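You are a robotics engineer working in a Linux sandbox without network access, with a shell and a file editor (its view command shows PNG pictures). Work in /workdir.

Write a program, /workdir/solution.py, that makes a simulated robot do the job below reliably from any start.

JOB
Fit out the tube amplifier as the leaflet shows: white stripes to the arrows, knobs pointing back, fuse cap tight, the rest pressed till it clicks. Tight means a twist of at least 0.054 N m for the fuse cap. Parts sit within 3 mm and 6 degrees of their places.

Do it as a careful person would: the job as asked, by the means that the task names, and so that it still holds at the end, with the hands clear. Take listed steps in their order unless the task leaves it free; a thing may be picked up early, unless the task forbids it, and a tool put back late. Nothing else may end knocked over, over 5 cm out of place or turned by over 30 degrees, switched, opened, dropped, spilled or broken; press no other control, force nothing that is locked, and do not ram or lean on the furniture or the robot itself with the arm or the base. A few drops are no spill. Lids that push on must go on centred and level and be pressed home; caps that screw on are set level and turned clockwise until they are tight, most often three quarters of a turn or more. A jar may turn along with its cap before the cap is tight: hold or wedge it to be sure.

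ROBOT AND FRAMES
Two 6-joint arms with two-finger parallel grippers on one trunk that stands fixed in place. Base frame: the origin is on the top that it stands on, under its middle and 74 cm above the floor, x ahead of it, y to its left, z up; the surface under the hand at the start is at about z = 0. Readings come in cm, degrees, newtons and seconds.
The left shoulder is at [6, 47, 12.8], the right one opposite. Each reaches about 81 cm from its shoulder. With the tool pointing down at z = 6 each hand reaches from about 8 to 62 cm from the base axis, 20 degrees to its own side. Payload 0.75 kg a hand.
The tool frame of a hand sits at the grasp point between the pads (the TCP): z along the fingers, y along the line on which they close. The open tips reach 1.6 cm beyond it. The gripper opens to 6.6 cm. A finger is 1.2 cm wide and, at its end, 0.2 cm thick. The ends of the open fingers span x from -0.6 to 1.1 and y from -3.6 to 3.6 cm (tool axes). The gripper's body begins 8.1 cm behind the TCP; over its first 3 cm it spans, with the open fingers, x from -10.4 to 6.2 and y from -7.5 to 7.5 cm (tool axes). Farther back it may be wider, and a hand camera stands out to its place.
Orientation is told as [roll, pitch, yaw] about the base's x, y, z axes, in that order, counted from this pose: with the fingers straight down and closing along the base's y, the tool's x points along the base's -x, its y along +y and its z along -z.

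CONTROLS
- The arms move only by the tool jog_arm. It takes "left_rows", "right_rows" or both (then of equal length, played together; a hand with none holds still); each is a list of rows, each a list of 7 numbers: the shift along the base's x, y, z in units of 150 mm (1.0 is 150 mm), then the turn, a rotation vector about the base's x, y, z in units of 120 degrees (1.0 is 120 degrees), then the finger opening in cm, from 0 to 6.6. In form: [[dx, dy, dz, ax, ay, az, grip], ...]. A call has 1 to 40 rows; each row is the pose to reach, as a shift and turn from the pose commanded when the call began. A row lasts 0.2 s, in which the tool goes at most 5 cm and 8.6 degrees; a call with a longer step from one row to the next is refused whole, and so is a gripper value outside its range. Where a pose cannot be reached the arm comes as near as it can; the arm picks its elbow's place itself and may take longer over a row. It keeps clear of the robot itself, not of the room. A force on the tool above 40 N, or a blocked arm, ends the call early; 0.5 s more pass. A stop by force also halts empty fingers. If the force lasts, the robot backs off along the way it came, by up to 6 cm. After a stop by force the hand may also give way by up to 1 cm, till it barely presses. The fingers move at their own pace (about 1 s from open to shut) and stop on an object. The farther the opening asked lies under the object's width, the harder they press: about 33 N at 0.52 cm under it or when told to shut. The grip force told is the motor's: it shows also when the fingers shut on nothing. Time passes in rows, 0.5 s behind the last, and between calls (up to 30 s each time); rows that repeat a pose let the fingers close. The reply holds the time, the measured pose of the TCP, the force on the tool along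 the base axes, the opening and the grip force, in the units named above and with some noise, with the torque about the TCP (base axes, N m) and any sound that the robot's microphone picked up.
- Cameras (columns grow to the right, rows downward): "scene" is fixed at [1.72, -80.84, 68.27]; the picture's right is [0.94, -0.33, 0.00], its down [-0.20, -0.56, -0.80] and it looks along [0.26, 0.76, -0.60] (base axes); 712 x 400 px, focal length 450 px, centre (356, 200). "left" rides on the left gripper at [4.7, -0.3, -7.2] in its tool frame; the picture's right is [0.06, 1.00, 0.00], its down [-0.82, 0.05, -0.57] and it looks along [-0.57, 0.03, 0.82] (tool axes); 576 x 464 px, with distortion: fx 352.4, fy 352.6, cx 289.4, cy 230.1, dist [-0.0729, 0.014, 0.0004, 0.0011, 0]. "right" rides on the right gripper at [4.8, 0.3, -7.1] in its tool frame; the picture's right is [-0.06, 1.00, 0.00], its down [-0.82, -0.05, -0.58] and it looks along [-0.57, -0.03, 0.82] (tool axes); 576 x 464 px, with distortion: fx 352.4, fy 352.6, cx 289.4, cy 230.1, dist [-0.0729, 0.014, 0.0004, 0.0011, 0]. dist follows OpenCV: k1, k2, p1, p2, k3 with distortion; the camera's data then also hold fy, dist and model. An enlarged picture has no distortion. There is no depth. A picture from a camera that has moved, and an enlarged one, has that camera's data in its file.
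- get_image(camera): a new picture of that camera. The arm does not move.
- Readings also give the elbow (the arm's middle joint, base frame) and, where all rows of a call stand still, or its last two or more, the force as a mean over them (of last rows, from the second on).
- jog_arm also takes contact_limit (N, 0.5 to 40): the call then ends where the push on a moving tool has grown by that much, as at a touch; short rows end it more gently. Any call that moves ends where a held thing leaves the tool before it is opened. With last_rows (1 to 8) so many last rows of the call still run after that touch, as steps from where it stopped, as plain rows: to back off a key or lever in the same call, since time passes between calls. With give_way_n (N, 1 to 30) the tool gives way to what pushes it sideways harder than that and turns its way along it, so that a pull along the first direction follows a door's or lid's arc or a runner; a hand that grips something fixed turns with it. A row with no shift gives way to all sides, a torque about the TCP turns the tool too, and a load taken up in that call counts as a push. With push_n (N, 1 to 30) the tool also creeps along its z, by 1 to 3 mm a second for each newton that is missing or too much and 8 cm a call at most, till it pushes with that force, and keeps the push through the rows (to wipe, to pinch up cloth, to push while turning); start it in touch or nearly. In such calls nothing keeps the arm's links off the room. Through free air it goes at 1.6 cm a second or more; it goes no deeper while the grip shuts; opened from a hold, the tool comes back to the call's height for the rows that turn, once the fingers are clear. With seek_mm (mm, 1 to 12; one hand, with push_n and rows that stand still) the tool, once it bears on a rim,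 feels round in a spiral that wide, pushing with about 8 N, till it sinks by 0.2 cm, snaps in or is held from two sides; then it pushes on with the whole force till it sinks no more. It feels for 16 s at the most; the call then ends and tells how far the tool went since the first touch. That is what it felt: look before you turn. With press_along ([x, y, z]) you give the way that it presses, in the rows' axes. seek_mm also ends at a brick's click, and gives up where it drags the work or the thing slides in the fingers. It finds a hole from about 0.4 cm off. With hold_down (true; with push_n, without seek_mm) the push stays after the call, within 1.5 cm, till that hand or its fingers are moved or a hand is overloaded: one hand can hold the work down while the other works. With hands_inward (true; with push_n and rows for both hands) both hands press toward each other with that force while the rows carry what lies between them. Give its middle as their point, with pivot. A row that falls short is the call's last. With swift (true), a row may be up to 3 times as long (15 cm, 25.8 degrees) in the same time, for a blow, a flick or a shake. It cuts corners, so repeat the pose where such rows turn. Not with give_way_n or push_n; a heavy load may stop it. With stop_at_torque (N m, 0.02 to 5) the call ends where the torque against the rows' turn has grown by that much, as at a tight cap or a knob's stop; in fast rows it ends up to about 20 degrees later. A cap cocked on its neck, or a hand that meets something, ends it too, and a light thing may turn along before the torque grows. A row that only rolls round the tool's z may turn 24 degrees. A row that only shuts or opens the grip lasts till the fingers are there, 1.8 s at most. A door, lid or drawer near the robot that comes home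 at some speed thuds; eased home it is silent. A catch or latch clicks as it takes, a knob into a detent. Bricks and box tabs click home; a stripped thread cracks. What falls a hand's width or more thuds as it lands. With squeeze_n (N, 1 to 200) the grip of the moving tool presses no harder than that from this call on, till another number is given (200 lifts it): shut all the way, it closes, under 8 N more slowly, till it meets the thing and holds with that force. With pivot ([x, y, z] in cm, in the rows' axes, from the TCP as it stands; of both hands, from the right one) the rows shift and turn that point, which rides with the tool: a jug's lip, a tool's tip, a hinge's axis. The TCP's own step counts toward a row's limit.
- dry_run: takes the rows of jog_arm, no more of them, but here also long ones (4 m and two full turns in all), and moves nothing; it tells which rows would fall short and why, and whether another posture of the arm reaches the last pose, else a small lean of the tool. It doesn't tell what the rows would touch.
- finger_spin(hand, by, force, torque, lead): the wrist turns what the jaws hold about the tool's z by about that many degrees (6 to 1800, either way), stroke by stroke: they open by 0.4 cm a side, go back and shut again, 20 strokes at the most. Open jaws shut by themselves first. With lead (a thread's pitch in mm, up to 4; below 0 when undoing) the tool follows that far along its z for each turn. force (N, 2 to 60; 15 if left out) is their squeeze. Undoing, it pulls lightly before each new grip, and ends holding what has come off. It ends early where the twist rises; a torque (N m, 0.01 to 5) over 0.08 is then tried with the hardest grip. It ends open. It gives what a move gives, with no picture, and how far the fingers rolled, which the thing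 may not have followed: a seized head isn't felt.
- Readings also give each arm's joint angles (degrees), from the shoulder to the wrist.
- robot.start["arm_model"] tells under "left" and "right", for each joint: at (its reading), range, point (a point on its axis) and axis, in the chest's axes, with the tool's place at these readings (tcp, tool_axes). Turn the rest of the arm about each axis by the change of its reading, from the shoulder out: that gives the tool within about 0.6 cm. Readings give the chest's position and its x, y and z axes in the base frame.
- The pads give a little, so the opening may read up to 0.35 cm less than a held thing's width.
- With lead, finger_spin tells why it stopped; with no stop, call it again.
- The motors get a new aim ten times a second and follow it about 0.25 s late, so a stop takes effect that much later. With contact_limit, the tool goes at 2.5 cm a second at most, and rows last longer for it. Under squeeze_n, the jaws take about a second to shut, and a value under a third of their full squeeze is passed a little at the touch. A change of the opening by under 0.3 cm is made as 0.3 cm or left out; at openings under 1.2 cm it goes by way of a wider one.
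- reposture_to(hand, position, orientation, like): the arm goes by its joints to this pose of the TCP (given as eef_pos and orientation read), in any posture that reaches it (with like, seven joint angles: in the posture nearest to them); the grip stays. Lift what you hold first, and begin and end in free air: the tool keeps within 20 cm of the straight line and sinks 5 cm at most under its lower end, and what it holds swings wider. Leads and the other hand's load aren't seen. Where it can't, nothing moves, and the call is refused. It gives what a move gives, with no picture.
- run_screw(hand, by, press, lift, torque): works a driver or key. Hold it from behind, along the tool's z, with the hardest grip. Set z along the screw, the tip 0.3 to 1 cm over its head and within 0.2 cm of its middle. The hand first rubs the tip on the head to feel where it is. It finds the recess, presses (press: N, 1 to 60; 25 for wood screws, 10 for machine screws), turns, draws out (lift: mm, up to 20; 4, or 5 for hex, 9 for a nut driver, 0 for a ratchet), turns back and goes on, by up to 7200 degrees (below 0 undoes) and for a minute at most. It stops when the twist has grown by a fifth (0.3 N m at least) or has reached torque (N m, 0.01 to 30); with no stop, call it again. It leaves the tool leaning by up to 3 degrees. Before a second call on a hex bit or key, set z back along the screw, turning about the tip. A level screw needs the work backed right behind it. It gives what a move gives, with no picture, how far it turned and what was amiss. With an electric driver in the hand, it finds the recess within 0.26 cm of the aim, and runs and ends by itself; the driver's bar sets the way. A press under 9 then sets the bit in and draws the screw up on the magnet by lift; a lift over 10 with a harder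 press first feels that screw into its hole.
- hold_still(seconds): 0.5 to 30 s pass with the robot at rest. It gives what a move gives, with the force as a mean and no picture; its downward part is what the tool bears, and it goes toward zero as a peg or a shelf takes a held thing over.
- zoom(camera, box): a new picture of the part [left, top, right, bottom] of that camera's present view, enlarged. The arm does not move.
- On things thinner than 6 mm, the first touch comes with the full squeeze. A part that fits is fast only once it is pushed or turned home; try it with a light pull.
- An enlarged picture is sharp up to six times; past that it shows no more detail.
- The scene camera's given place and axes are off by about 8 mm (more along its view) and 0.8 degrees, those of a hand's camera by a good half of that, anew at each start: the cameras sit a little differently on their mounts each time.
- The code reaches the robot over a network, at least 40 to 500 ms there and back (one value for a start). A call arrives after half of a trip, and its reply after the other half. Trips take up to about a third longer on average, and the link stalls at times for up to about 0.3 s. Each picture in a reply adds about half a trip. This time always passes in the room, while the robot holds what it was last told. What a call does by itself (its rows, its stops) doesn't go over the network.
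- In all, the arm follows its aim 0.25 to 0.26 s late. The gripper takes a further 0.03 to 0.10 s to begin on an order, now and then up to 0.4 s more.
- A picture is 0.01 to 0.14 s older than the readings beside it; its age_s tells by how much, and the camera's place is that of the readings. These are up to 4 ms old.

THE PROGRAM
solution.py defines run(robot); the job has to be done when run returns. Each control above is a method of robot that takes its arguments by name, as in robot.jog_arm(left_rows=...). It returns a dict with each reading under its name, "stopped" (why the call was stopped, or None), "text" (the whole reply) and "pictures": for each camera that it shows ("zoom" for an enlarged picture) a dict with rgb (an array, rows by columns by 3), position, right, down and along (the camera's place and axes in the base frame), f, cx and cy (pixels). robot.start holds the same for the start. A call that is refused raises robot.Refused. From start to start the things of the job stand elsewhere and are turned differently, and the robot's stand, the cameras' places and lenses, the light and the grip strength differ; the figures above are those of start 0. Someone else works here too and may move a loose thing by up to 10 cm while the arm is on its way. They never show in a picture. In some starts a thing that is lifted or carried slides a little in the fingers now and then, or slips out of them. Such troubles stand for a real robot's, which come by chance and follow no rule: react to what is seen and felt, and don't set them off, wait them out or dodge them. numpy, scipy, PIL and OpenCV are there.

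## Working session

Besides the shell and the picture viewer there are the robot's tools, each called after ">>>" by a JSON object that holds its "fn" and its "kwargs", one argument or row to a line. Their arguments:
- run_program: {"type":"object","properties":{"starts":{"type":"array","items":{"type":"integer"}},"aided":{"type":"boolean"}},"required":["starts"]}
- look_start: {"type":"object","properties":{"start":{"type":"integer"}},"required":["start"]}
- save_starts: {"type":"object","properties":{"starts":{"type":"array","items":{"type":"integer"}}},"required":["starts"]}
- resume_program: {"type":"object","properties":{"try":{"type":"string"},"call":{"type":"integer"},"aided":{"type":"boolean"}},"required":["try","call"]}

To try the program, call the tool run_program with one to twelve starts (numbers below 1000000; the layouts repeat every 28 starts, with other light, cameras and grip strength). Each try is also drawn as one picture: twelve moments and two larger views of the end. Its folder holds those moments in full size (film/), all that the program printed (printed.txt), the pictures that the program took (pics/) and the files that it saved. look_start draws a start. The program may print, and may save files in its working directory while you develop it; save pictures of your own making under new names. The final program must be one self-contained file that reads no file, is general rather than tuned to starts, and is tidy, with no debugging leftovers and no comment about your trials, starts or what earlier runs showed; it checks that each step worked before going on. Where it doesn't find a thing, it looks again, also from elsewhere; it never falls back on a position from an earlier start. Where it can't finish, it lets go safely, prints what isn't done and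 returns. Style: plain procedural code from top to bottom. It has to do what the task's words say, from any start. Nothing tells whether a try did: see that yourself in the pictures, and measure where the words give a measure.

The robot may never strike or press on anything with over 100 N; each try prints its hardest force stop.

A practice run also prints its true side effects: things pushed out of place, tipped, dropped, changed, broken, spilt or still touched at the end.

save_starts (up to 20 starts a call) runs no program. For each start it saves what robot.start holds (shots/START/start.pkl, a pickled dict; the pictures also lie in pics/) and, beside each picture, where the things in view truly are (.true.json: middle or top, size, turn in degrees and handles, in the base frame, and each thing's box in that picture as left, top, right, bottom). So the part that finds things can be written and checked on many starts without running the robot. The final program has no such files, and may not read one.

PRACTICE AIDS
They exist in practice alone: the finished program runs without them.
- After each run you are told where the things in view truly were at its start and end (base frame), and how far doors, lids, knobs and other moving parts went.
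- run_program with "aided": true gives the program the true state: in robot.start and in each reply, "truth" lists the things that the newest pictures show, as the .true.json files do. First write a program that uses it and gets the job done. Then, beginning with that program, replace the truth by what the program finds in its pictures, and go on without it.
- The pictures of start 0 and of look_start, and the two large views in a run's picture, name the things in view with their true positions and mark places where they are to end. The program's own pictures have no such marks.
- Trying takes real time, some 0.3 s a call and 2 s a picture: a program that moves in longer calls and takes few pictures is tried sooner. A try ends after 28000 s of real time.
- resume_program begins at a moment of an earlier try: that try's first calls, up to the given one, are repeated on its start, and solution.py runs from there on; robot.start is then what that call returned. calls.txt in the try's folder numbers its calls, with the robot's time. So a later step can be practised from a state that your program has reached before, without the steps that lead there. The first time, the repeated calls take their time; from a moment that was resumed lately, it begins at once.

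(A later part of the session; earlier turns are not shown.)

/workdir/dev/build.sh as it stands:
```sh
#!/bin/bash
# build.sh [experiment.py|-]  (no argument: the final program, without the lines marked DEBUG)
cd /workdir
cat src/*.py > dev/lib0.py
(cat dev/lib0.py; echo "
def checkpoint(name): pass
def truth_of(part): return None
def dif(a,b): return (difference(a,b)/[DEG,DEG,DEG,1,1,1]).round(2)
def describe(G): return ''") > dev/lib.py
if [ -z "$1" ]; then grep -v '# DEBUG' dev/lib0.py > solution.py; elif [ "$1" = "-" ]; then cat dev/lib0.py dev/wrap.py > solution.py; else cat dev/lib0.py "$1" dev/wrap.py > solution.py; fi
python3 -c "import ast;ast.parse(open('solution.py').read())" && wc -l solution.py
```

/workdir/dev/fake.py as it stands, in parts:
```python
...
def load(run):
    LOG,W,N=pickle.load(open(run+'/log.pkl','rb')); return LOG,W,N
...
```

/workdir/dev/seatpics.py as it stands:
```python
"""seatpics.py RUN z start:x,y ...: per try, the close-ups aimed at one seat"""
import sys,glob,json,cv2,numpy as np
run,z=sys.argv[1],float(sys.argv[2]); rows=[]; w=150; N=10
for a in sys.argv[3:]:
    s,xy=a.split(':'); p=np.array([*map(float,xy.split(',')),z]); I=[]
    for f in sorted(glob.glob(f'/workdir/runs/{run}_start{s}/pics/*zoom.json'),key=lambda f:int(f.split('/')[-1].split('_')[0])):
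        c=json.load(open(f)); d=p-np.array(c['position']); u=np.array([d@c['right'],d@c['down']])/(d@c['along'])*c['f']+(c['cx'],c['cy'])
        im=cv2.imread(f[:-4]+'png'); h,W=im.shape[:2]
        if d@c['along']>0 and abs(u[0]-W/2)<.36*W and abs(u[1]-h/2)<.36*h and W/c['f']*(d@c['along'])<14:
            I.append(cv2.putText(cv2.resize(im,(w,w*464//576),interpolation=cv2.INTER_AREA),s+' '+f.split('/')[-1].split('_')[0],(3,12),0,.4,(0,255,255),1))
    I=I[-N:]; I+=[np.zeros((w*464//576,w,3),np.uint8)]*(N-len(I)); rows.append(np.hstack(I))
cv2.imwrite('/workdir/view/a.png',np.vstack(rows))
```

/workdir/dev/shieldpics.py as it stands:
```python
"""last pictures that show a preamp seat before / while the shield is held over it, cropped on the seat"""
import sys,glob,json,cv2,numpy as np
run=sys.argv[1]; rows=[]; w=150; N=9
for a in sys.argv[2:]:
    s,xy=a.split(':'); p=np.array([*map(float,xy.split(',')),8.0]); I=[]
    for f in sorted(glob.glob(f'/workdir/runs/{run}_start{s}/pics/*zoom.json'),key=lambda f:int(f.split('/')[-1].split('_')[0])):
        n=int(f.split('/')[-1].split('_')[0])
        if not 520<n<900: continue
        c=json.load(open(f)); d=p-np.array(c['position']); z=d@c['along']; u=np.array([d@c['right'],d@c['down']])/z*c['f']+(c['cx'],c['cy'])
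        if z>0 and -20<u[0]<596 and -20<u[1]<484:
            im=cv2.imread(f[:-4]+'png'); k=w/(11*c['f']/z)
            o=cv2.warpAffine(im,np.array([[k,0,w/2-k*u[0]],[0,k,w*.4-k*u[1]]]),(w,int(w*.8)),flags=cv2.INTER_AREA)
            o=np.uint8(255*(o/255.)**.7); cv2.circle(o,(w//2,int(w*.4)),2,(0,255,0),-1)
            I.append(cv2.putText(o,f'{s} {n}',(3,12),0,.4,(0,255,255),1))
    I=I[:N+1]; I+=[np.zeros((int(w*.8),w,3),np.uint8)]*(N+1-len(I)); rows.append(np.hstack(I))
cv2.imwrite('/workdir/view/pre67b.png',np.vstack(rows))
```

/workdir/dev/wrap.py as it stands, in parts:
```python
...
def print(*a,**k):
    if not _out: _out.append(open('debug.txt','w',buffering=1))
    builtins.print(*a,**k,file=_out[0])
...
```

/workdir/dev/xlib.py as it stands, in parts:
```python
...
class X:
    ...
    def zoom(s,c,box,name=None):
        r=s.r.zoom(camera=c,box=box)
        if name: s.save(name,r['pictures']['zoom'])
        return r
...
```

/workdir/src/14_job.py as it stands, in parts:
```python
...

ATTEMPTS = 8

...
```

View /workdir/view/pre67b.png

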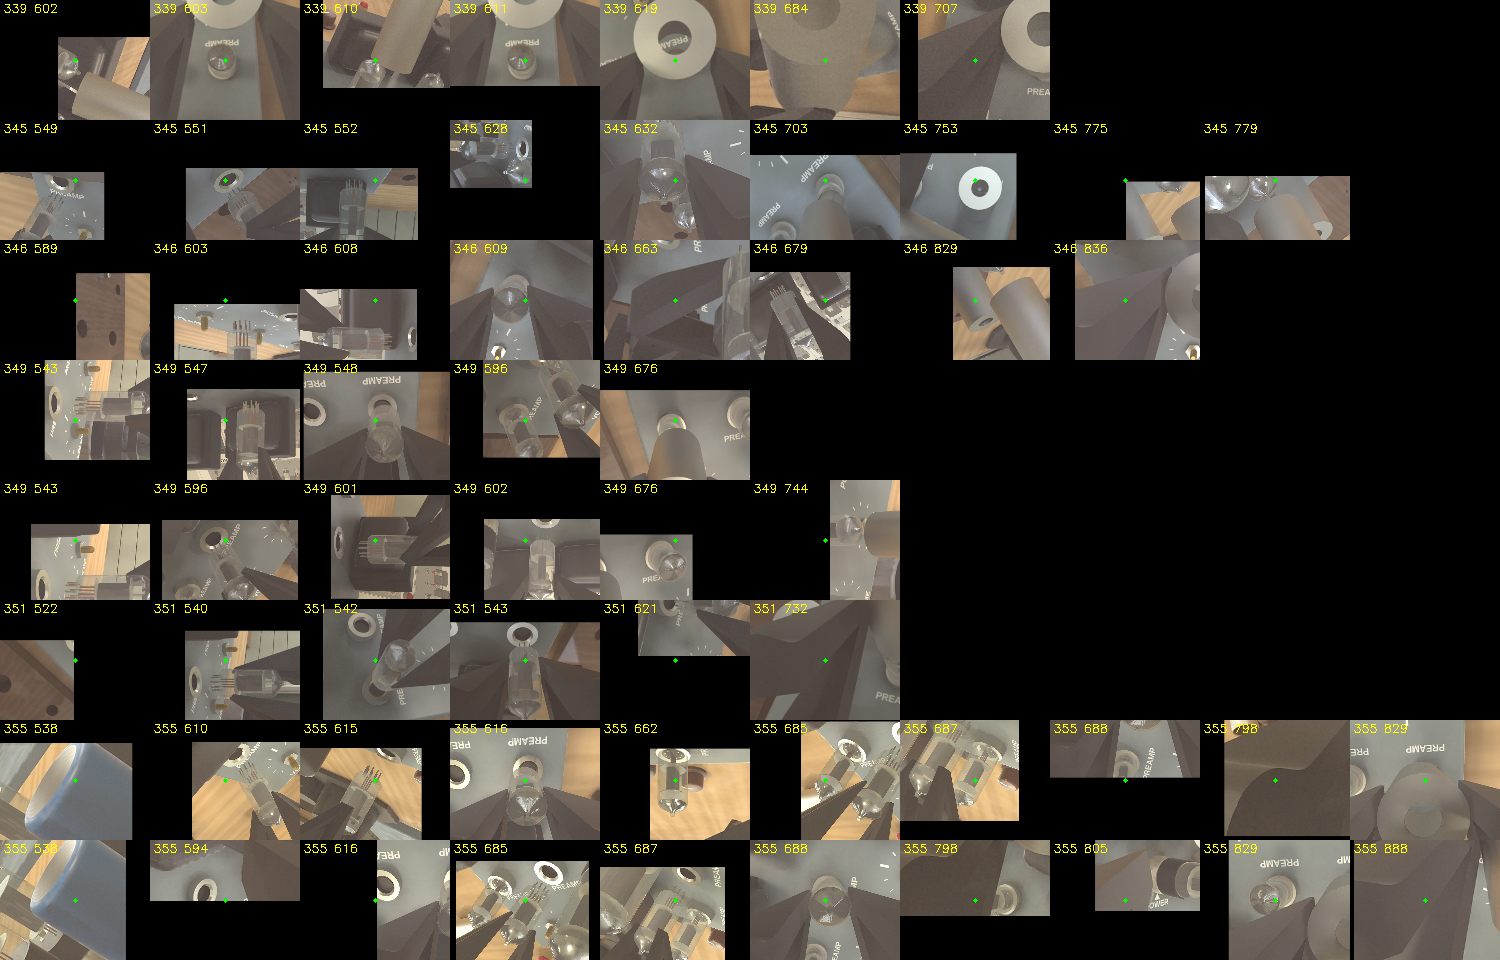

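View /workdir/runs/067_start354/film.png

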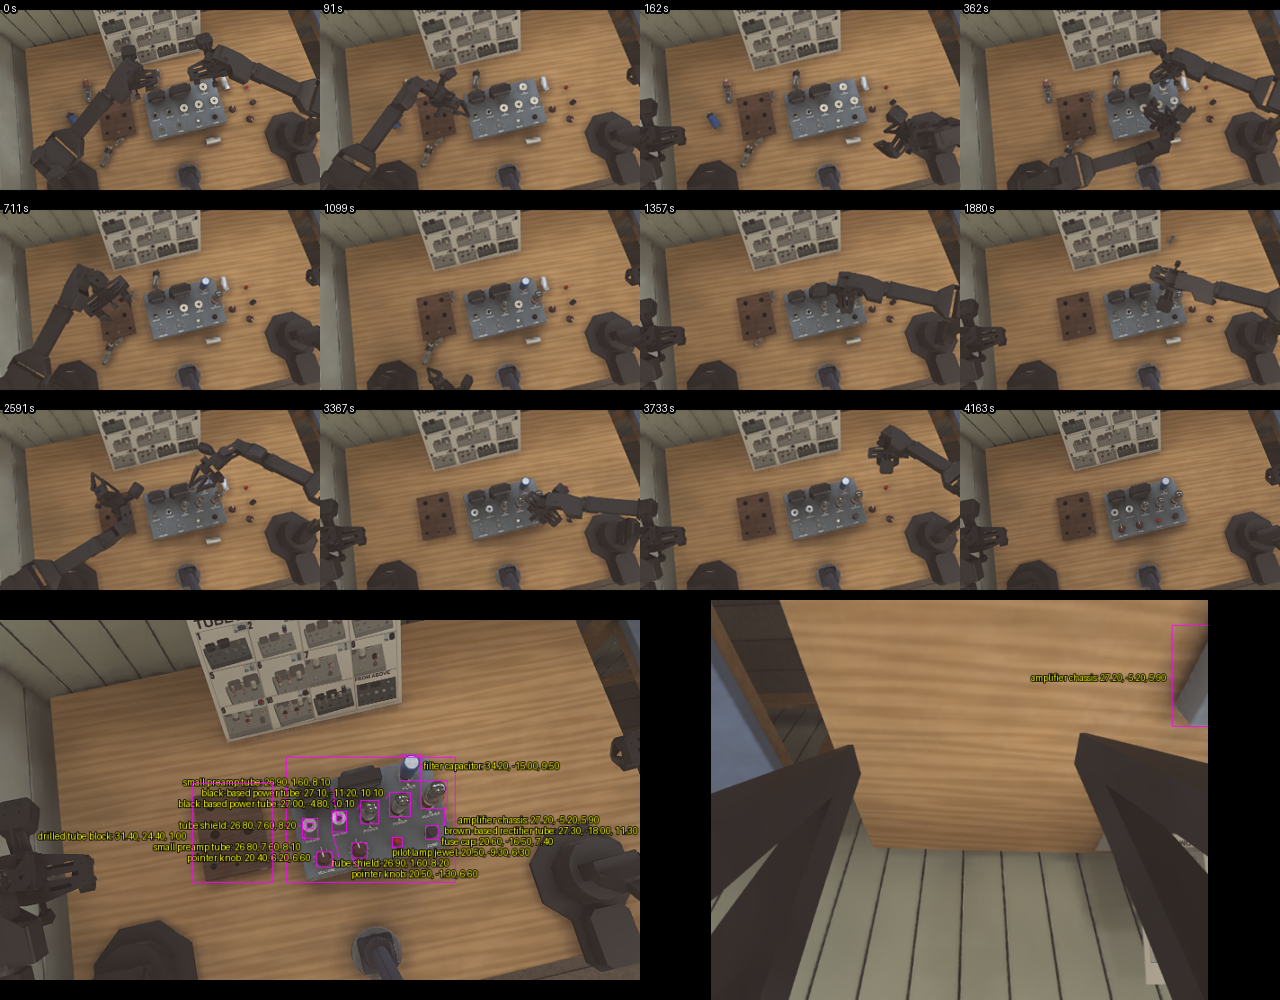

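```bash
cd /workdir && OMP_NUM_THREADS=1 python3 - <<'EOF'
import glob,json,cv2,numpy as np
w=180;N=8;rows=[]
def num(f): return int(f.split('/')[-1].split('_')[0])
for s,p,lo,hi in (('346',(32.3,4.8,8),612,760),('351',(26.3,6.1,8),546,700)):
    I=[]
    for f in sorted(glob.glob(f'runs/067_start{s}/pics/*.json'),key=num):
        if not lo<num(f)<hi: continue
        c=json.load(open(f))
        if 'position' not in c: continue
        d=np.array(p)-c['position']; z=d@c['along']; u=np.array([d@c['right'],d@c['down']])/z*c['f']+(c['cx'],c['cy'])
        im=cv2.imread(f[:-4]+'png')
        if z>0 and -60<u[0]<im.shape[1]+60 and -60<u[1]<im.shape[0]+60:
            k=w/(13*c['f']/z); o=cv2.warpAffine(im,np.array([[k,0,w/2-k*u[0]],[0,k,w*.4-k*u[1]]]),(w,int(w*.8)),flags=cv2.INTER_CUBIC)
            o=np.uint8(255*(o/255.)**.7); cv2.circle(o,(w//2,int(w*.4)),1,(0,255,0),-1)
            I.append(cv2.putText(o,f"{s} {f.split('/')[-1][:-5]}",(3,12),0,.4,(0,255,255),1))
    print(s,len(I)); I=I[:N]; I+=[np.zeros((int(w*.8),w,3),np.uint8)]*(N-len(I)); rows.append(np.hstack(I))
F=[f for f in sorted(glob.glob('runs/067_start354/pics/*zoom.png'),key=num) if 692<num(f)<1040]
I=[cv2.putText(cv2.resize(cv2.imread(f),(w,int(w*.8)),interpolation=cv2.INTER_AREA),f'354 {num(f)}',(3,12),0,.4,(0,255,255),1) for f in F]
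I+=[0*I[0]]*(-len(I)%N); rows+=[np.hstack(I[i:i+N]) for i in range(0,len(I),N)]
cv2.imwrite('view/chk67.png',np.vstack(rows))
for f in F[3:13]:
    c=json.load(open(f[:-3]+'json')); o=np.array(c['position']); v=np.array(c['along'])+((288-c['cx'])*np.array(c['right'])+(232-c['cy'])*np.array(c['down']))/c['f']
    print(num(f),(o+v*(1-o[2])/v[2]).round(),(o+v*(6-o[2])/v[2]).round())
EOF
ls runs/067_start346/film runs/067_start351/film | tr '\n' ' '; grep -E "^(612|680|760) " runs/067_start346/calls.txt; grep -E "^(546|620|690) " runs/067_start351/calls.txt
```

```text
346 4
351 1
762 [30. -6.  1.] [30. -6.  6.]
765 [29. -1.  1.] [29. -5.  6.]
823 [31.  3.  1.] [30.  4.  6.]
826 [38.  9.  1.] [30.  4.  6.]
884 [31. -4.  1.] [31. -4.  6.]
889 [37. -9.  1.] [30. -4.  6.]
946 [31.  3.  1.] [30.  3.  6.]
949 [38.  6.  1.] [31.  4.  6.]
1005 [ 57. -26.   1.] [ 57. -26.   6.]
1007 [ 56. -23.   1.] [ 61. -32.   6.]
runs/067_start346/film: 00_0s.png 01_58s.png 02_162s.png 03_299s.png 04_478s.png 05_736s.png 06_1130s.png 07_1399s.png 08_1723s.png 09_2123s.png 10_2897s.png 11_3249s.png  runs/067_start351/film: 00_0s.png 01_54s.png 02_153s.png 03_278s.png 04_441s.png 05_858s.png 06_1062s.png 07_1458s.png 08_1799s.png 09_2228s.png 10_3036s.png 11_3314s.png 612 1608.4 s jog_arm
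680 1785.7 s jog_arm
760 1953.7 s jog_arm
546 1611.2 s jog_arm
620 1819.2 s jog_arm
690 1981.2 s jog_arm
```

View /workdir/view/chk67.png

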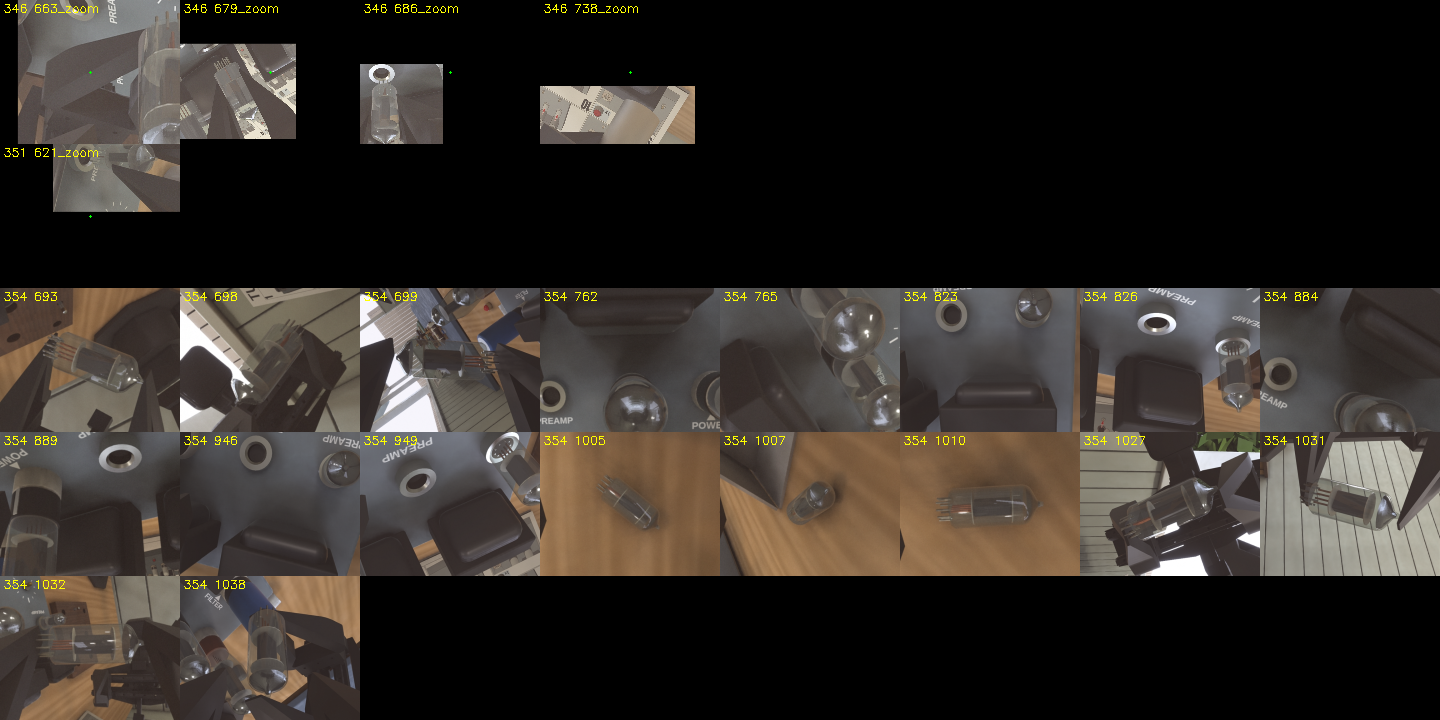

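```bash
cd /workdir && python3 - <<'EOF'
import cv2,numpy as np
I=[cv2.imread(f) for f in ('runs/067_start346/film/08_1723s.png','runs/067_start351/film/08_1799s.png')]
print([i.shape for i in I])
cv2.imwrite('view/chk67b.png',np.vstack([cv2.resize(np.uint8(255*(i/255.)**.75),None,fx=2,fy=2,interpolation=cv2.INTER_CUBIC) for i in I]))
EOF
sed -i 's/^ATTEMPTS = 8$/ATTEMPTS = 12/' src/14_job.py && dev/build.sh && diff solution.py backup/final_17.py; cp solution.py backup/final_18.py; cp -r src backup/src_18
```

```text
[(400, 640, 3), (400, 640, 3)]
2593 solution.py
2433c2433
< ATTEMPTS = 12
---
> ATTEMPTS = 8
```

View /workdir/view/chk67b.png

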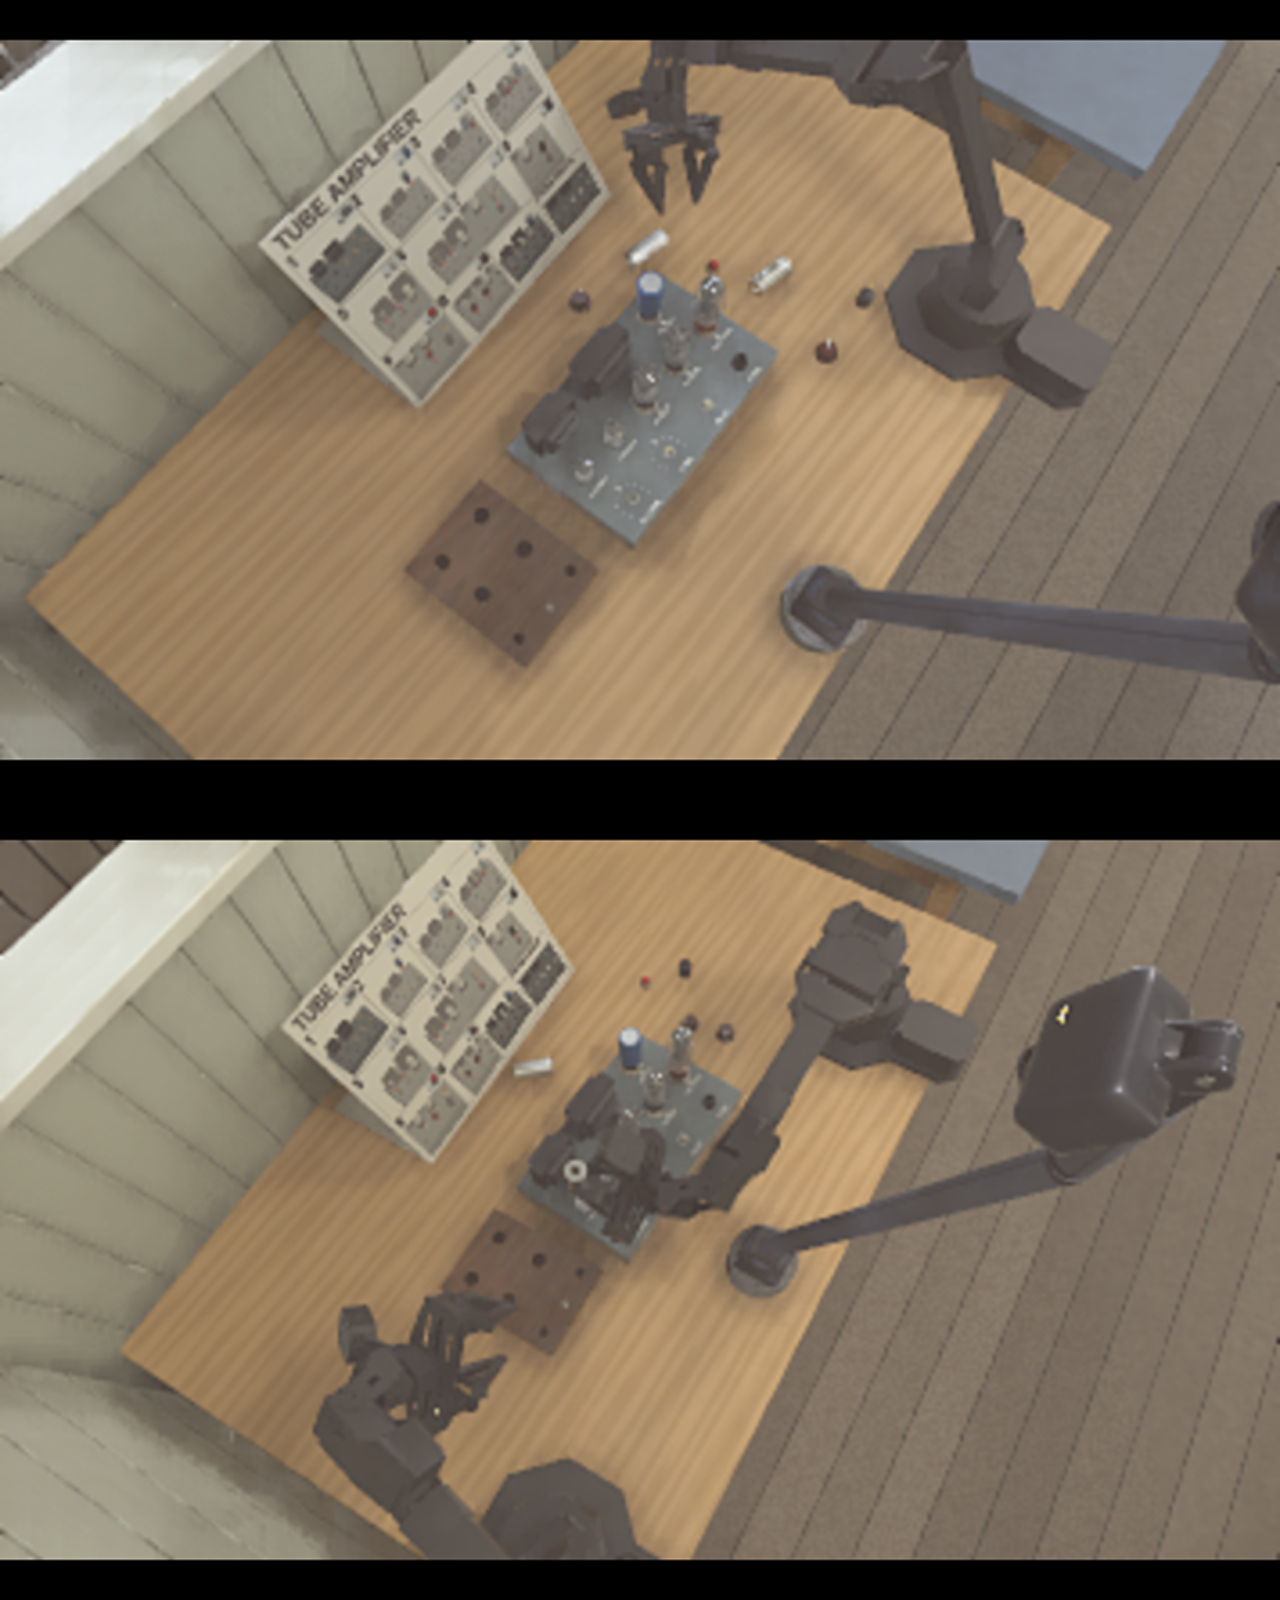

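>>> {"fn": "run_program", "kwargs": {
  "starts": [337,338,340,342,343,344,348,350,356,359]
}}

```text
start 337: the program ran to its end; ended at 3087 s after 1247 calls; force stops 0; side effects: none; picture: runs/068_start337/film.png
truly, at the start (base frame, cm): amplifier chassis middle [22.5, -8.0, 5.9], turned -90.0 degrees; filter capacitor middle [8.6, 30.9, 1.8], turned -49.0 degrees; brown-based rectifier tube middle [37.1, -5.8, 2.1], turned -132.0 degrees; black-based power tube middle [39.3, 1.3, 1.6], turned -138.0 degrees; black-based power tube middle [40.4, 15.3, 1.6], turned -104.0 degrees; small preamp tube middle [38.2, 6.5, 1.0], turned 8.0 degrees; small preamp tube middle [30.8, 33.0, 1.0], turned -134.0 degrees; tube shield middle [37.4, -26.4, 1.4], turned -163.0 degrees; tube shield middle [42.9, -45.6, 1.4], turned -82.0 degrees; fuse cap middle [45.1, -35.8, 1.4], turned -107.0 degrees; pilot lamp jewel middle [9.4, -24.0, 0.9], turned 140.0 degrees; pointer knob middle [20.0, -29.5, 1.0], turned 65.0 degrees; pointer knob middle [22.1, -42.6, 1.0], turned 107.0 degrees; drilled tube block middle [22.5, 20.1, 1.0], turned -67.0 degrees; amplifier leaflet middle [54.7, -5.0, 13.3], turned -90.0 degrees
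truly, at the end (base frame, cm): amplifier chassis middle [22.5, -8.0, 5.9], turned -90.0 degrees; filter capacitor middle [29.3, -18.0, 9.5], turned -92.0 degrees; brown-based rectifier tube middle [22.3, -20.8, 11.3], turned -90.0 degrees; black-based power tube middle [22.3, -14.0, 10.1], turned -91.0 degrees; black-based power tube middle [22.3, -7.6, 10.1], turned -91.0 degrees; small preamp tube middle [22.3, -1.2, 8.1], turned -144.0 degrees; tube shield middle [22.3, -1.2, 8.2], turned 29.0 degrees; tube shield middle [22.3, 4.8, 8.2], turned -164.0 degrees; fuse cap middle [15.7, -19.2, 7.4], turned 31.0 degrees; pilot lamp jewel middle [15.7, -12.0, 6.3], turned -17.0 degrees; pointer knob middle [15.9, 3.5, 6.6], turned -90.0 degrees; pointer knob middle [15.9, -4.0, 6.6], turned -90.0 degrees; drilled tube block middle [22.5, 20.0, 1.0], turned -67.0 degrees
cap: the cap is not where it was
All parts are fitted.

start 338: the program ran to its end; ended at 2895 s after 1191 calls; force stops 0; side effects: none; picture: runs/068_start338/film.png
truly, at the start (base frame, cm): amplifier chassis middle [31.6, -7.5, 5.9], turned -89.0 degrees; filter capacitor middle [41.4, 33.8, 1.8], turned 91.0 degrees; brown-based rectifier tube middle [54.6, 21.2, 2.1], turned 45.0 degrees; black-based power tube middle [17.6, 32.6, 1.6], turned -124.0 degrees; black-based power tube middle [48.2, -12.2, 1.6], turned -100.0 degrees; small preamp tube middle [21.5, 18.5, 1.0], turned -104.0 degrees; small preamp tube middle [21.1, 13.0, 1.0], turned 53.0 degrees; tube shield middle [35.6, -41.0, 1.4], turned 148.0 degrees; tube shield middle [52.4, -39.1, 1.4], turned -158.0 degrees; fuse cap middle [29.6, -30.8, 1.4], turned 71.0 degrees; pilot lamp jewel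 middle [40.5, -26.7, 0.9], turned -72.0 degrees; pointer knob middle [48.7, -19.5, 1.0], turned -33.0 degrees; drilled tube block middle [33.0, 18.6, 1.0], turned -86.0 degrees; amplifier leaflet middle [66.0, -12.0, 13.3], turned -86.0 degrees
truly, at the end (base frame, cm): amplifier chassis middle [31.6, -7.5, 5.9], turned -89.0 degrees; filter capacitor middle [38.5, -17.4, 9.5], turned -89.0 degrees; brown-based rectifier tube middle [31.5, -20.3, 11.3], turned -89.0 degrees; black-based power tube middle [31.4, -13.5, 10.1], turned -89.0 degrees; black-based power tube middle [31.4, -7.1, 10.1], turned -89.0 degrees; small preamp tube middle [31.3, -0.7, 8.1], turned -74.0 degrees; tube shield middle [31.2, 5.3, 8.2], turned -164.0 degrees; tube shield middle [31.3, -0.7, 8.2], turned 167.0 degrees; fuse cap middle [24.9, -18.8, 7.4], turned 1.0 degrees; pilot lamp jewel middle [24.8, -11.6, 6.3], turned 31.0 degrees; pointer knob middle [24.9, -3.6, 6.6], turned -89.0 degrees; drilled tube block middle [33.0, 18.6, 1.0], turned -86.0 degrees
preamp: the preamp is not where it was
All parts are fitted.

start 340: the program ran to its end; ended at 2918 s after 1184 calls; force stops 0; side effects: none; picture: runs/068_start340/film.png
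truly, at the start (base frame, cm): amplifier chassis middle [34.7, -1.4, 5.9], turned -90.0 degrees; filter capacitor middle [13.9, 19.1, 1.8], turned -146.0 degrees; brown-based rectifier tube middle [28.2, 38.8, 2.1], turned 122.0 degrees; black-based power tube middle [21.7, 34.2, 4.8], turned 144.0 degrees; black-based power tube middle [42.1, 35.5, 1.6], turned 164.0 degrees; small preamp tube middle [15.4, 33.3, 1.0], turned 102.0 degrees; small preamp tube middle [43.1, 22.5, 1.0], turned -82.0 degrees; tube shield middle [25.5, -29.5, 1.4], turned -12.0 degrees; tube shield middle [9.3, -33.1, 1.4], turned -15.0 degrees; fuse cap middle [19.3, -32.9, 1.4], turned 84.0 degrees; pilot lamp jewel middle [20.6, 6.5, 0.9], turned 23.0 degrees; pointer knob middle [41.1, -26.7, 1.0], turned 139.0 degrees; pointer knob middle [51.7, -21.2, 1.0], turned 85.0 degrees; drilled tube block middle [29.0, 24.5, 1.0], turned -90.0 degrees; amplifier leaflet middle [60.4, 6.9, 13.3], turned -89.0 degrees
truly, at the end (base frame, cm): amplifier chassis middle [34.7, -1.4, 5.9], turned -90.0 degrees; filter capacitor middle [41.5, -11.4, 9.5], turned -91.0 degrees; brown-based rectifier tube middle [34.5, -14.2, 11.3], turned -90.0 degrees; black-based power tube middle [34.5, -1.0, 10.1], turned -91.0 degrees; black-based power tube middle [34.5, -7.4, 10.1], turned -91.0 degrees; small preamp tube middle [34.5, 5.4, 8.1], turned 105.0 degrees; tube shield middle [34.5, 11.4, 8.2], turned -166.0 degrees; tube shield middle [34.5, 5.4, 8.2], turned -45.0 degrees; fuse cap middle [27.9, -12.6, 7.4], turned -12.0 degrees; pilot lamp jewel middle [27.9, -5.4, 6.3], turned -178.0 degrees; pointer knob middle [28.1, 2.6, 6.6], turned -89.0 degrees; pointer knob middle [28.1, 10.1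, 6.6], turned -90.0 degrees; drilled tube block middle [29.0, 24.5, 1.0], turned -90.0 degrees
All parts are fitted.

start 342: the program ran to its end; ended at 3660 s after 1482 calls; force stops 0; side effects: none; picture: runs/068_start342/film.png
truly, at the start (base frame, cm): amplifier chassis middle [27.5, 2.0, 5.9], turned -90.0 degrees; filter capacitor middle [28.9, 33.1, 4.9], turned -90.0 degrees; brown-based rectifier tube middle [44.7, 37.1, 2.1], turned 16.0 degrees; black-based power tube middle [44.2, 13.7, 1.6], turned 82.0 degrees; black-based power tube middle [6.6, 22.8, 1.6], turned 135.0 degrees; small preamp tube middle [19.0, 39.5, 1.0], turned 167.0 degrees; small preamp tube middle [24.1, 40.8, 1.0], turned -146.0 degrees; tube shield middle [46.0, 5.5, 1.4], turned -172.0 degrees; tube shield middle [45.6, -12.4, 1.4], turned 99.0 degrees; fuse cap middle [13.1, -33.6, 1.4], turned 30.0 degrees; pilot lamp jewel middle [22.9, -23.3, 0.9], turned -59.0 degrees; pointer knob middle [5.5, -9.6, 1.0], turned -32.0 degrees; pointer knob middle [29.4, -29.8, 1.0], turned 140.0 degrees; drilled tube block middle [29.0, 29.5, 1.0], turned -90.0 degrees; amplifier leaflet middle [61.5, -3.2, 13.3], turned -87.0 degrees
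truly, at the end (base frame, cm): amplifier chassis middle [27.5, 2.0, 5.9], turned -90.0 degrees; filter capacitor middle [34.4, -8.0, 9.5], turned -89.0 degrees; brown-based rectifier tube middle [27.3, -10.8, 11.3], turned -89.0 degrees; black-based power tube middle [27.3, -4.0, 10.1], turned -93.0 degrees; black-based power tube middle [27.3, 2.4, 10.1], turned -91.0 degrees; small preamp tube middle [27.3, 8.8, 8.1], turned 8.0 degrees; tube shield middle [27.3, 8.8, 8.2], turned 165.0 degrees; tube shield middle [27.3, 14.8, 8.2], turned 120.0 degrees; fuse cap middle [20.7, -9.2, 7.4], turned 130.0 degrees; pilot lamp jewel middle [20.7, -2.0, 6.3], turned 51.0 degrees; pointer knob middle [20.9, 6.0, 6.6], turned -90.0 degrees; pointer knob middle [20.9, 13.5, 6.6], turned -90.0 degrees; drilled tube block middle [29.0, 29.5, 1.0], turned -90.0 degrees
knob: the knob is no longer where it was seen
All parts are fitted.

start 343: the program ran to its end; ended at 2940 s after 1245 calls; force stops 0; side effects: none; picture: runs/068_start343/film.png
truly, at the start (base frame, cm): amplifier chassis middle [32.5, -8.0, 5.9], turned -90.0 degrees; glass fuse middle [27.2, 18.5, 2.0], turned -89.0 degrees; filter capacitor middle [14.3, 32.6, 1.8], turned 121.0 degrees; brown-based rectifier tube middle [34.7, 35.5, 2.1], turned -178.0 degrees; black-based power tube middle [48.9, 19.1, 1.6], turned -70.0 degrees; black-based power tube middle [10.7, 21.5, 1.6], turned 61.0 degrees; small preamp tube middle [41.6, 36.4, 1.0], turned -114.0 degrees; small preamp tube middle [47.4, 23.9, 1.0], turned -16.0 degrees; tube shield middle [49.8, -1.5, 1.4], turned -83.0 degrees; tube shield middle [9.4, -19.7, 1.4], turned 122.0 degrees; fuse cap middle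 [15.2, -28.6, 1.4], turned -4.0 degrees; pilot lamp jewel middle [23.6, -36.0, 0.9], turned -14.0 degrees; pointer knob middle [11.1, -12.4, 1.0], turned -167.0 degrees; pointer knob middle [30.2, -34.5, 1.0], turned -179.0 degrees; drilled tube block middle [34.7, 18.7, 1.0], turned -89.0 degrees; amplifier leaflet middle [66.5, -14.6, 13.3], turned -91.0 degrees
truly, at the end (base frame, cm): amplifier chassis middle [32.5, -8.0, 5.9], turned -90.0 degrees; filter capacitor middle [39.3, -18.0, 9.5], turned -89.0 degrees; brown-based rectifier tube middle [32.3, -20.8, 11.3], turned -90.0 degrees; black-based power tube middle [32.3, -14.0, 10.1], turned -91.0 degrees; black-based power tube middle [32.3, -7.6, 10.1], turned -91.0 degrees; tube shield middle [32.3, -1.2, 8.2], turned 179.0 degrees; tube shield middle [32.3, 4.8, 8.2], turned -165.0 degrees; fuse cap middle [25.7, -19.2, 7.4], turned -106.0 degrees; pilot lamp jewel middle [25.7, -12.0, 6.3], turned 61.0 degrees; pointer knob middle [25.9, -4.0, 6.6], turned -88.0 degrees; pointer knob middle [25.9, 3.5, 6.6], turned -89.0 degrees; drilled tube block middle [34.7, 18.7, 1.0], turned -89.0 degrees
knob: the knob slipped out of the fingers
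All parts are fitted.

start 344: the program ran to its end; ended at 3206 s after 1212 calls; force stops 0; side effects: none; picture: runs/068_start344/film.png
truly, at the start (base frame, cm): amplifier chassis middle [22.5, 2.0, 5.9], turned -90.0 degrees; filter capacitor middle [3.1, 21.1, 1.8], turned -79.0 degrees; brown-based rectifier tube middle [32.5, 44.1, 2.1], turned 39.0 degrees; black-based power tube middle [37.5, 28.4, 1.6], turned 179.0 degrees; black-based power tube middle [6.5, 29.8, 1.6], turned 106.0 degrees; small preamp tube middle [37.5, 19.5, 1.0], turned -163.0 degrees; small preamp tube middle [40.2, 13.7, 1.0], turned 45.0 degrees; tube shield middle [39.6, -7.7, 1.4], turned -17.0 degrees; tube shield middle [14.8, -20.5, 1.4], turned -45.0 degrees; fuse cap middle [5.8, -15.8, 1.4], turned -97.0 degrees; pilot lamp jewel middle [9.3, -2.3, 0.9], turned -10.0 degrees; pointer knob middle [6.3, -27.7, 1.0], turned -38.0 degrees; pointer knob middle [0.0, -16.4, 1.0], turned -53.0 degrees; drilled tube block middle [24.0, 29.5, 1.0], turned -90.0 degrees; amplifier leaflet middle [56.0, 4.9, 13.3], turned -87.0 degrees
truly, at the end (base frame, cm): amplifier chassis middle [22.5, 2.0, 5.9], turned -90.0 degrees; filter capacitor middle [29.3, -8.0, 9.5], turned -90.0 degrees; brown-based rectifier tube middle [22.3, -10.8, 11.3], turned -90.0 degrees; black-based power tube middle [22.3, 2.4, 10.1], turned -92.0 degrees; black-based power tube middle [22.3, -4.0, 10.1], turned -90.0 degrees; tube shield middle [22.3, 8.8, 8.2], turned -166.0 degrees; tube shield middle [22.3, 14.8, 8.2], turned -150.0 degrees; fuse cap middle [15.7, -9.2, 7.4], turned 158.0 degrees; pilot lamp jewel middle [15.7, -2.0, 6.3], turned -46.0 degrees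; pointer knob middle [15.9, 13.5, 6.6], turned -90.0 degrees; pointer knob middle [15.9, 6.0, 6.6], turned -89.0 degrees; drilled tube block middle [24.0, 29.5, 1.0], turned -90.0 degrees
All parts are fitted.

start 348: the program ran to its end; ended at 3367 s after 1291 calls; force stops 0; side effects: none; picture: runs/068_start348/film.png
truly, at the start (base frame, cm): amplifier chassis middle [29.5, -6.6, 5.9], turned -89.0 degrees; filter capacitor middle [35.9, 36.8, 1.8], turned -61.0 degrees; brown-based rectifier tube middle [53.3, 19.2, 2.1], turned -9.0 degrees; black-based power tube middle [46.3, -5.1, 1.6], turned -69.0 degrees; black-based power tube middle [39.5, 17.2, 5.5], turned 75.0 degrees; small preamp tube middle [18.5, 20.9, 1.0], turned 65.0 degrees; small preamp tube middle [30.6, 37.3, 1.0], turned 31.0 degrees; tube shield middle [47.7, -19.6, 1.4], turned -165.0 degrees; tube shield middle [12.1, -19.7, 1.4], turned -105.0 degrees; fuse cap middle [13.8, -33.7, 1.4], turned -94.0 degrees; pointer knob middle [41.2, -29.8, 1.0], turned 165.0 degrees; pointer knob middle [28.6, -35.4, 1.0], turned -149.0 degrees; drilled tube block middle [32.7, 20.0, 1.0], turned -88.0 degrees; amplifier leaflet middle [65.3, -7.9, 13.3], turned -87.0 degrees
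truly, at the end (base frame, cm): amplifier chassis middle [29.5, -6.6, 5.9], turned -89.0 degrees; filter capacitor middle [36.6, -16.5, 9.5], turned -91.0 degrees; brown-based rectifier tube middle [29.6, -19.4, 11.3], turned -89.0 degrees; black-based power tube middle [29.4, -12.6, 10.1], turned -89.0 degrees; black-based power tube middle [29.3, -6.2, 10.1], turned -88.0 degrees; small preamp tube middle [29.1, 0.2, 8.1], turned 167.0 degrees; tube shield middle [29.1, 0.2, 8.2], turned -134.0 degrees; tube shield middle [29.0, 6.2, 8.2], turned 77.0 degrees; fuse cap middle [22.9, -18.0, 7.4], turned 43.0 degrees; pilot lamp jewel middle [22.8, -10.8, 6.3], turned 7.0 degrees; pointer knob middle [22.8, -2.8, 6.6], turned -89.0 degrees; pointer knob middle [22.6, 4.7, 6.6], turned -88.0 degrees; drilled tube block middle [32.7, 20.0, 1.0], turned -88.0 degrees
capacitor: the capacitor is not where it was
All parts are fitted.

start 350: the program ran to its end; ended at 3117 s after 1253 calls; force stops 0; side effects: none; picture: runs/068_start350/film.png
truly, at the start (base frame, cm): amplifier chassis middle [21.0, -9.1, 5.9], turned -88.0 degrees; filter capacitor middle [-1.8, 23.9, 1.8], turned 115.0 degrees; brown-based rectifier tube middle [39.6, 9.8, 2.1], turned -14.0 degrees; black-based power tube middle [8.3, 20.4, 1.6], turned -14.0 degrees; black-based power tube middle [15.7, 32.1, 1.6], turned 59.0 degrees; small preamp tube middle [21.7, 10.8, 1.0], turned 170.0 degrees; small preamp tube middle [7.4, 13.4, 1.0], turned 34.0 degrees; tube shield middle [33.4, -30.6, 1.4], turned -114.0 degrees; tube shield middle [36.9, -4.1, 1.4], turned 47.0 degrees; fuse cap middle [15.2, -33.5, 1.4], turned -107.0 degrees; pilot lamp jewel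 middle [37.4, -37.7, 0.9], turned 162.0 degrees; pointer knob middle [27.4, -40.2, 1.0], turned -75.0 degrees; pointer knob middle [7.2, -31.9, 1.0], turned -151.0 degrees; drilled tube block middle [24.0, 19.5, 1.0], turned -90.0 degrees; amplifier leaflet middle [55.7, -11.5, 13.3], turned -90.0 degrees
truly, at the end (base frame, cm): amplifier chassis middle [21.0, -9.1, 5.9], turned -88.0 degrees; filter capacitor middle [28.3, -18.8, 9.5], turned -89.0 degrees; brown-based rectifier tube middle [21.2, -21.9, 11.3], turned -87.0 degrees; black-based power tube middle [20.8, -8.7, 10.1], turned -89.0 degrees; black-based power tube middle [21.0, -15.1, 10.1], turned -89.0 degrees; small preamp tube middle [20.6, -2.3, 8.1], turned 18.0 degrees; tube shield middle [20.4, 3.7, 8.2], turned -164.0 degrees; tube shield middle [20.6, -2.3, 8.2], turned -135.0 degrees; fuse cap middle [14.6, -20.5, 7.4], turned 81.0 degrees; pilot lamp jewel middle [14.4, -13.3, 6.3], turned -121.0 degrees; pointer knob middle [14.1, 2.2, 6.6], turned -88.0 degrees; pointer knob middle [14.3, -5.3, 6.6], turned -88.0 degrees; drilled tube block middle [24.0, 19.5, 1.0], turned -90.0 degrees
All parts are fitted.

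start 356: the program ran to its end; ended at 2952 s after 1245 calls; force stops 0; side effects: none; picture: runs/068_start356/film.png
truly, at the start (base frame, cm): amplifier chassis middle [19.1, -3.6, 5.9], turned 100.0 degrees; filter capacitor middle [23.3, 39.4, 1.8], turned -67.0 degrees; brown-based rectifier tube middle [11.7, 24.8, 2.1], turned 117.0 degrees; black-based power tube middle [51.9, 24.5, 1.6], turned -137.0 degrees; black-based power tube middle [41.9, 18.5, 1.6], turned 158.0 degrees; small preamp tube middle [40.2, 7.3, 1.0], turned -178.0 degrees; small preamp tube middle [17.7, 21.3, 1.0], turned 155.0 degrees; tube shield middle [26.5, -36.5, 1.4], turned -162.0 degrees; tube shield middle [37.0, -9.5, 1.4], turned 172.0 degrees; fuse cap middle [22.0, -29.3, 1.4], turned 21.0 degrees; pilot lamp jewel middle [38.0, -1.1, 0.9], turned 140.0 degrees; pointer knob middle [42.6, -20.1, 1.0], turned -76.0 degrees; pointer knob middle [5.5, -30.0, 1.0], turned -169.0 degrees; drilled tube block middle [29.0, 24.5, 1.0], turned -90.0 degrees; amplifier leaflet middle [56.7, -3.7, 13.3], turned -91.0 degrees
truly, at the end (base frame, cm): amplifier chassis middle [19.1, -3.6, 5.9], turned 100.0 degrees; filter capacitor middle [10.6, 5.1, 9.5], turned 101.0 degrees; brown-based rectifier tube middle [17.1, 9.1, 11.3], turned 100.0 degrees; black-based power tube middle [18.2, 2.4, 10.1], turned 100.0 degrees; black-based power tube middle [19.3, -3.9, 10.1], turned 100.0 degrees; small preamp tube middle [20.4, -10.2, 8.1], turned 32.0 degrees; tube shield middle [20.4, -10.2, 8.2], turned 175.0 degrees; tube shield middle [21.4, -16.2, 8.2], turned -65.0 degrees; fuse cap middle [23.9, 8.6, 7.4], turned 176.0 degrees; pilot lamp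 jewel middle [25.1, 1.5, 6.3], turned -109.0 degrees; pointer knob middle [27.5, -13.8, 6.6], turned 99.0 degrees; pointer knob middle [26.3, -6.4, 6.6], turned 99.0 degrees; drilled tube block middle [29.0, 24.5, 1.0], turned -90.0 degrees
All parts are fitted.

start 359: the program ran to its end; ended at 2784 s after 1217 calls; force stops 0; side effects: none; picture: runs/068_start359/film.png
truly, at the start (base frame, cm): amplifier chassis middle [31.3, 2.8, 5.9], turned -91.0 degrees; filter capacitor middle [22.2, 38.1, 1.7], turned 86.0 degrees; brown-based rectifier tube middle [10.5, 17.0, 2.1], turned -172.0 degrees; black-based power tube middle [48.6, 42.9, 1.9], turned 111.0 degrees; black-based power tube middle [47.5, 2.2, 1.6], turned -44.0 degrees; small preamp tube middle [29.3, 43.3, 1.1], turned -2.0 degrees; small preamp tube middle [48.8, 22.9, 1.0], turned 62.0 degrees; tube shield middle [39.0, -23.7, 1.4], turned -82.0 degrees; tube shield middle [48.7, -16.0, 1.4], turned 165.0 degrees; fuse cap middle [19.5, -34.7, 1.4], turned -50.0 degrees; pilot lamp jewel middle [31.9, -22.1, 0.9], turned 26.0 degrees; pointer knob middle [15.6, -9.6, 1.0], turned -116.0 degrees; pointer knob middle [20.1, -18.6, 1.0], turned 85.0 degrees; drilled tube block middle [37.8, 32.4, 1.0], turned -93.0 degrees; amplifier leaflet middle [65.5, 3.4, 13.3], turned -96.0 degrees
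truly, at the end (base frame, cm): amplifier chassis middle [31.3, 2.8, 5.9], turned -91.0 degrees; filter capacitor middle [37.9, -7.3, 9.5], turned -91.0 degrees; brown-based rectifier tube middle [30.8, -10.0, 11.3], turned -91.0 degrees; black-based power tube middle [31.1, 3.2, 10.1], turned -91.0 degrees; black-based power tube middle [30.9, -3.2, 10.1], turned -91.0 degrees; small preamp tube middle [31.2, 9.6, 8.1], turned 158.0 degrees; tube shield middle [31.3, 15.6, 8.2], turned -121.0 degrees; tube shield middle [31.2, 9.6, 8.2], turned -166.0 degrees; fuse cap middle [24.2, -8.2, 7.4], turned 176.0 degrees; pilot lamp jewel middle [24.4, -1.0, 6.3], turned -165.0 degrees; pointer knob middle [24.8, 7.0, 6.6], turned -91.0 degrees; pointer knob middle [24.9, 14.5, 6.6], turned -91.0 degrees; drilled tube block middle [37.8, 32.4, 1.0], turned -93.0 degrees
All parts are fitted.
```

```bash
cd /workdir && md5sum solution.py backup/final_18.py runs/068_start359/solution.py && grep -c -i "debug\|truth" solution.py; rm -f view/a.png view/fuse68.png view/pre68b.png view/knob68.png
export OMP_NUM_THREADS=1
python3 dev/seatpics.py 068 7.5 337:15.7,-19.2 338:24.9,-18.8 340:27.9,-12.6 342:20.7,-9.2 343:25.7,-19.2 344:15.7,-9.2 348:22.9,-18.0 350:14.6,-20.5 356:23.9,8.6 359:24.2,-8.2 && cp view/a.png view/fuse68.png
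sed -i 's#view/pre67b.png#view/pre68b.png#; s/520<n<900/480<n<1000/' dev/shieldpics.py
python3 dev/shieldpics.py 068 337:22.3,4.8 338:31.2,5.3 340:34.5,11.4 342:27.3,14.8 343:32.3,4.8 343:32.3,-1.2 344:22.3,14.8 344:22.3,8.8 348:29.0,6.2 350:20.4,3.7 356:21.4,-16.2 359:31.3,15.6
python3 - <<'EOF'
import glob,json,cv2,numpy as np
num=lambda f:int(f.split('/')[-1].split('_')[0]); I=[]
for p in ((24.77,3.9,7.3),(24.9,-3.6,7.3)):
    row=[]
    for f in sorted(glob.glob('runs/068_start338/pics/*zoom.json'),key=num):
        c=json.load(open(f)); d=np.array(p)-c['position']; z=d@c['along']; u=np.array([d@c['right'],d@c['down']])/z*c['f']+(c['cx'],c['cy'])
        if num(f)>1100 and z>0 and 100<u[0]<476 and 80<u[1]<384:
            im=np.uint8(255*(cv2.imread(f[:-4]+'png')/255.)**.7); row.append(cv2.putText(cv2.resize(im,(360,290)),f'338 {num(f)} y={p[1]}',(3,16),0,.55,(0,255,255),1))
    row=row[-4:]; I.append(np.hstack(row+[np.zeros((290,360,3),np.uint8)]*(4-len(row))))
cv2.imwrite('view/knob68.png',np.vstack(I))
EOF
ls view/*68*.png
```

```text
ebfe3a8a86703686c72b564b0a6d5c49  solution.py
ebfe3a8a86703686c72b564b0a6d5c49  backup/final_18.py
ebfe3a8a86703686c72b564b0a6d5c49  runs/068_start359/solution.py
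0
view/fuse68.png
view/knob68.png
view/pre68b.png
```

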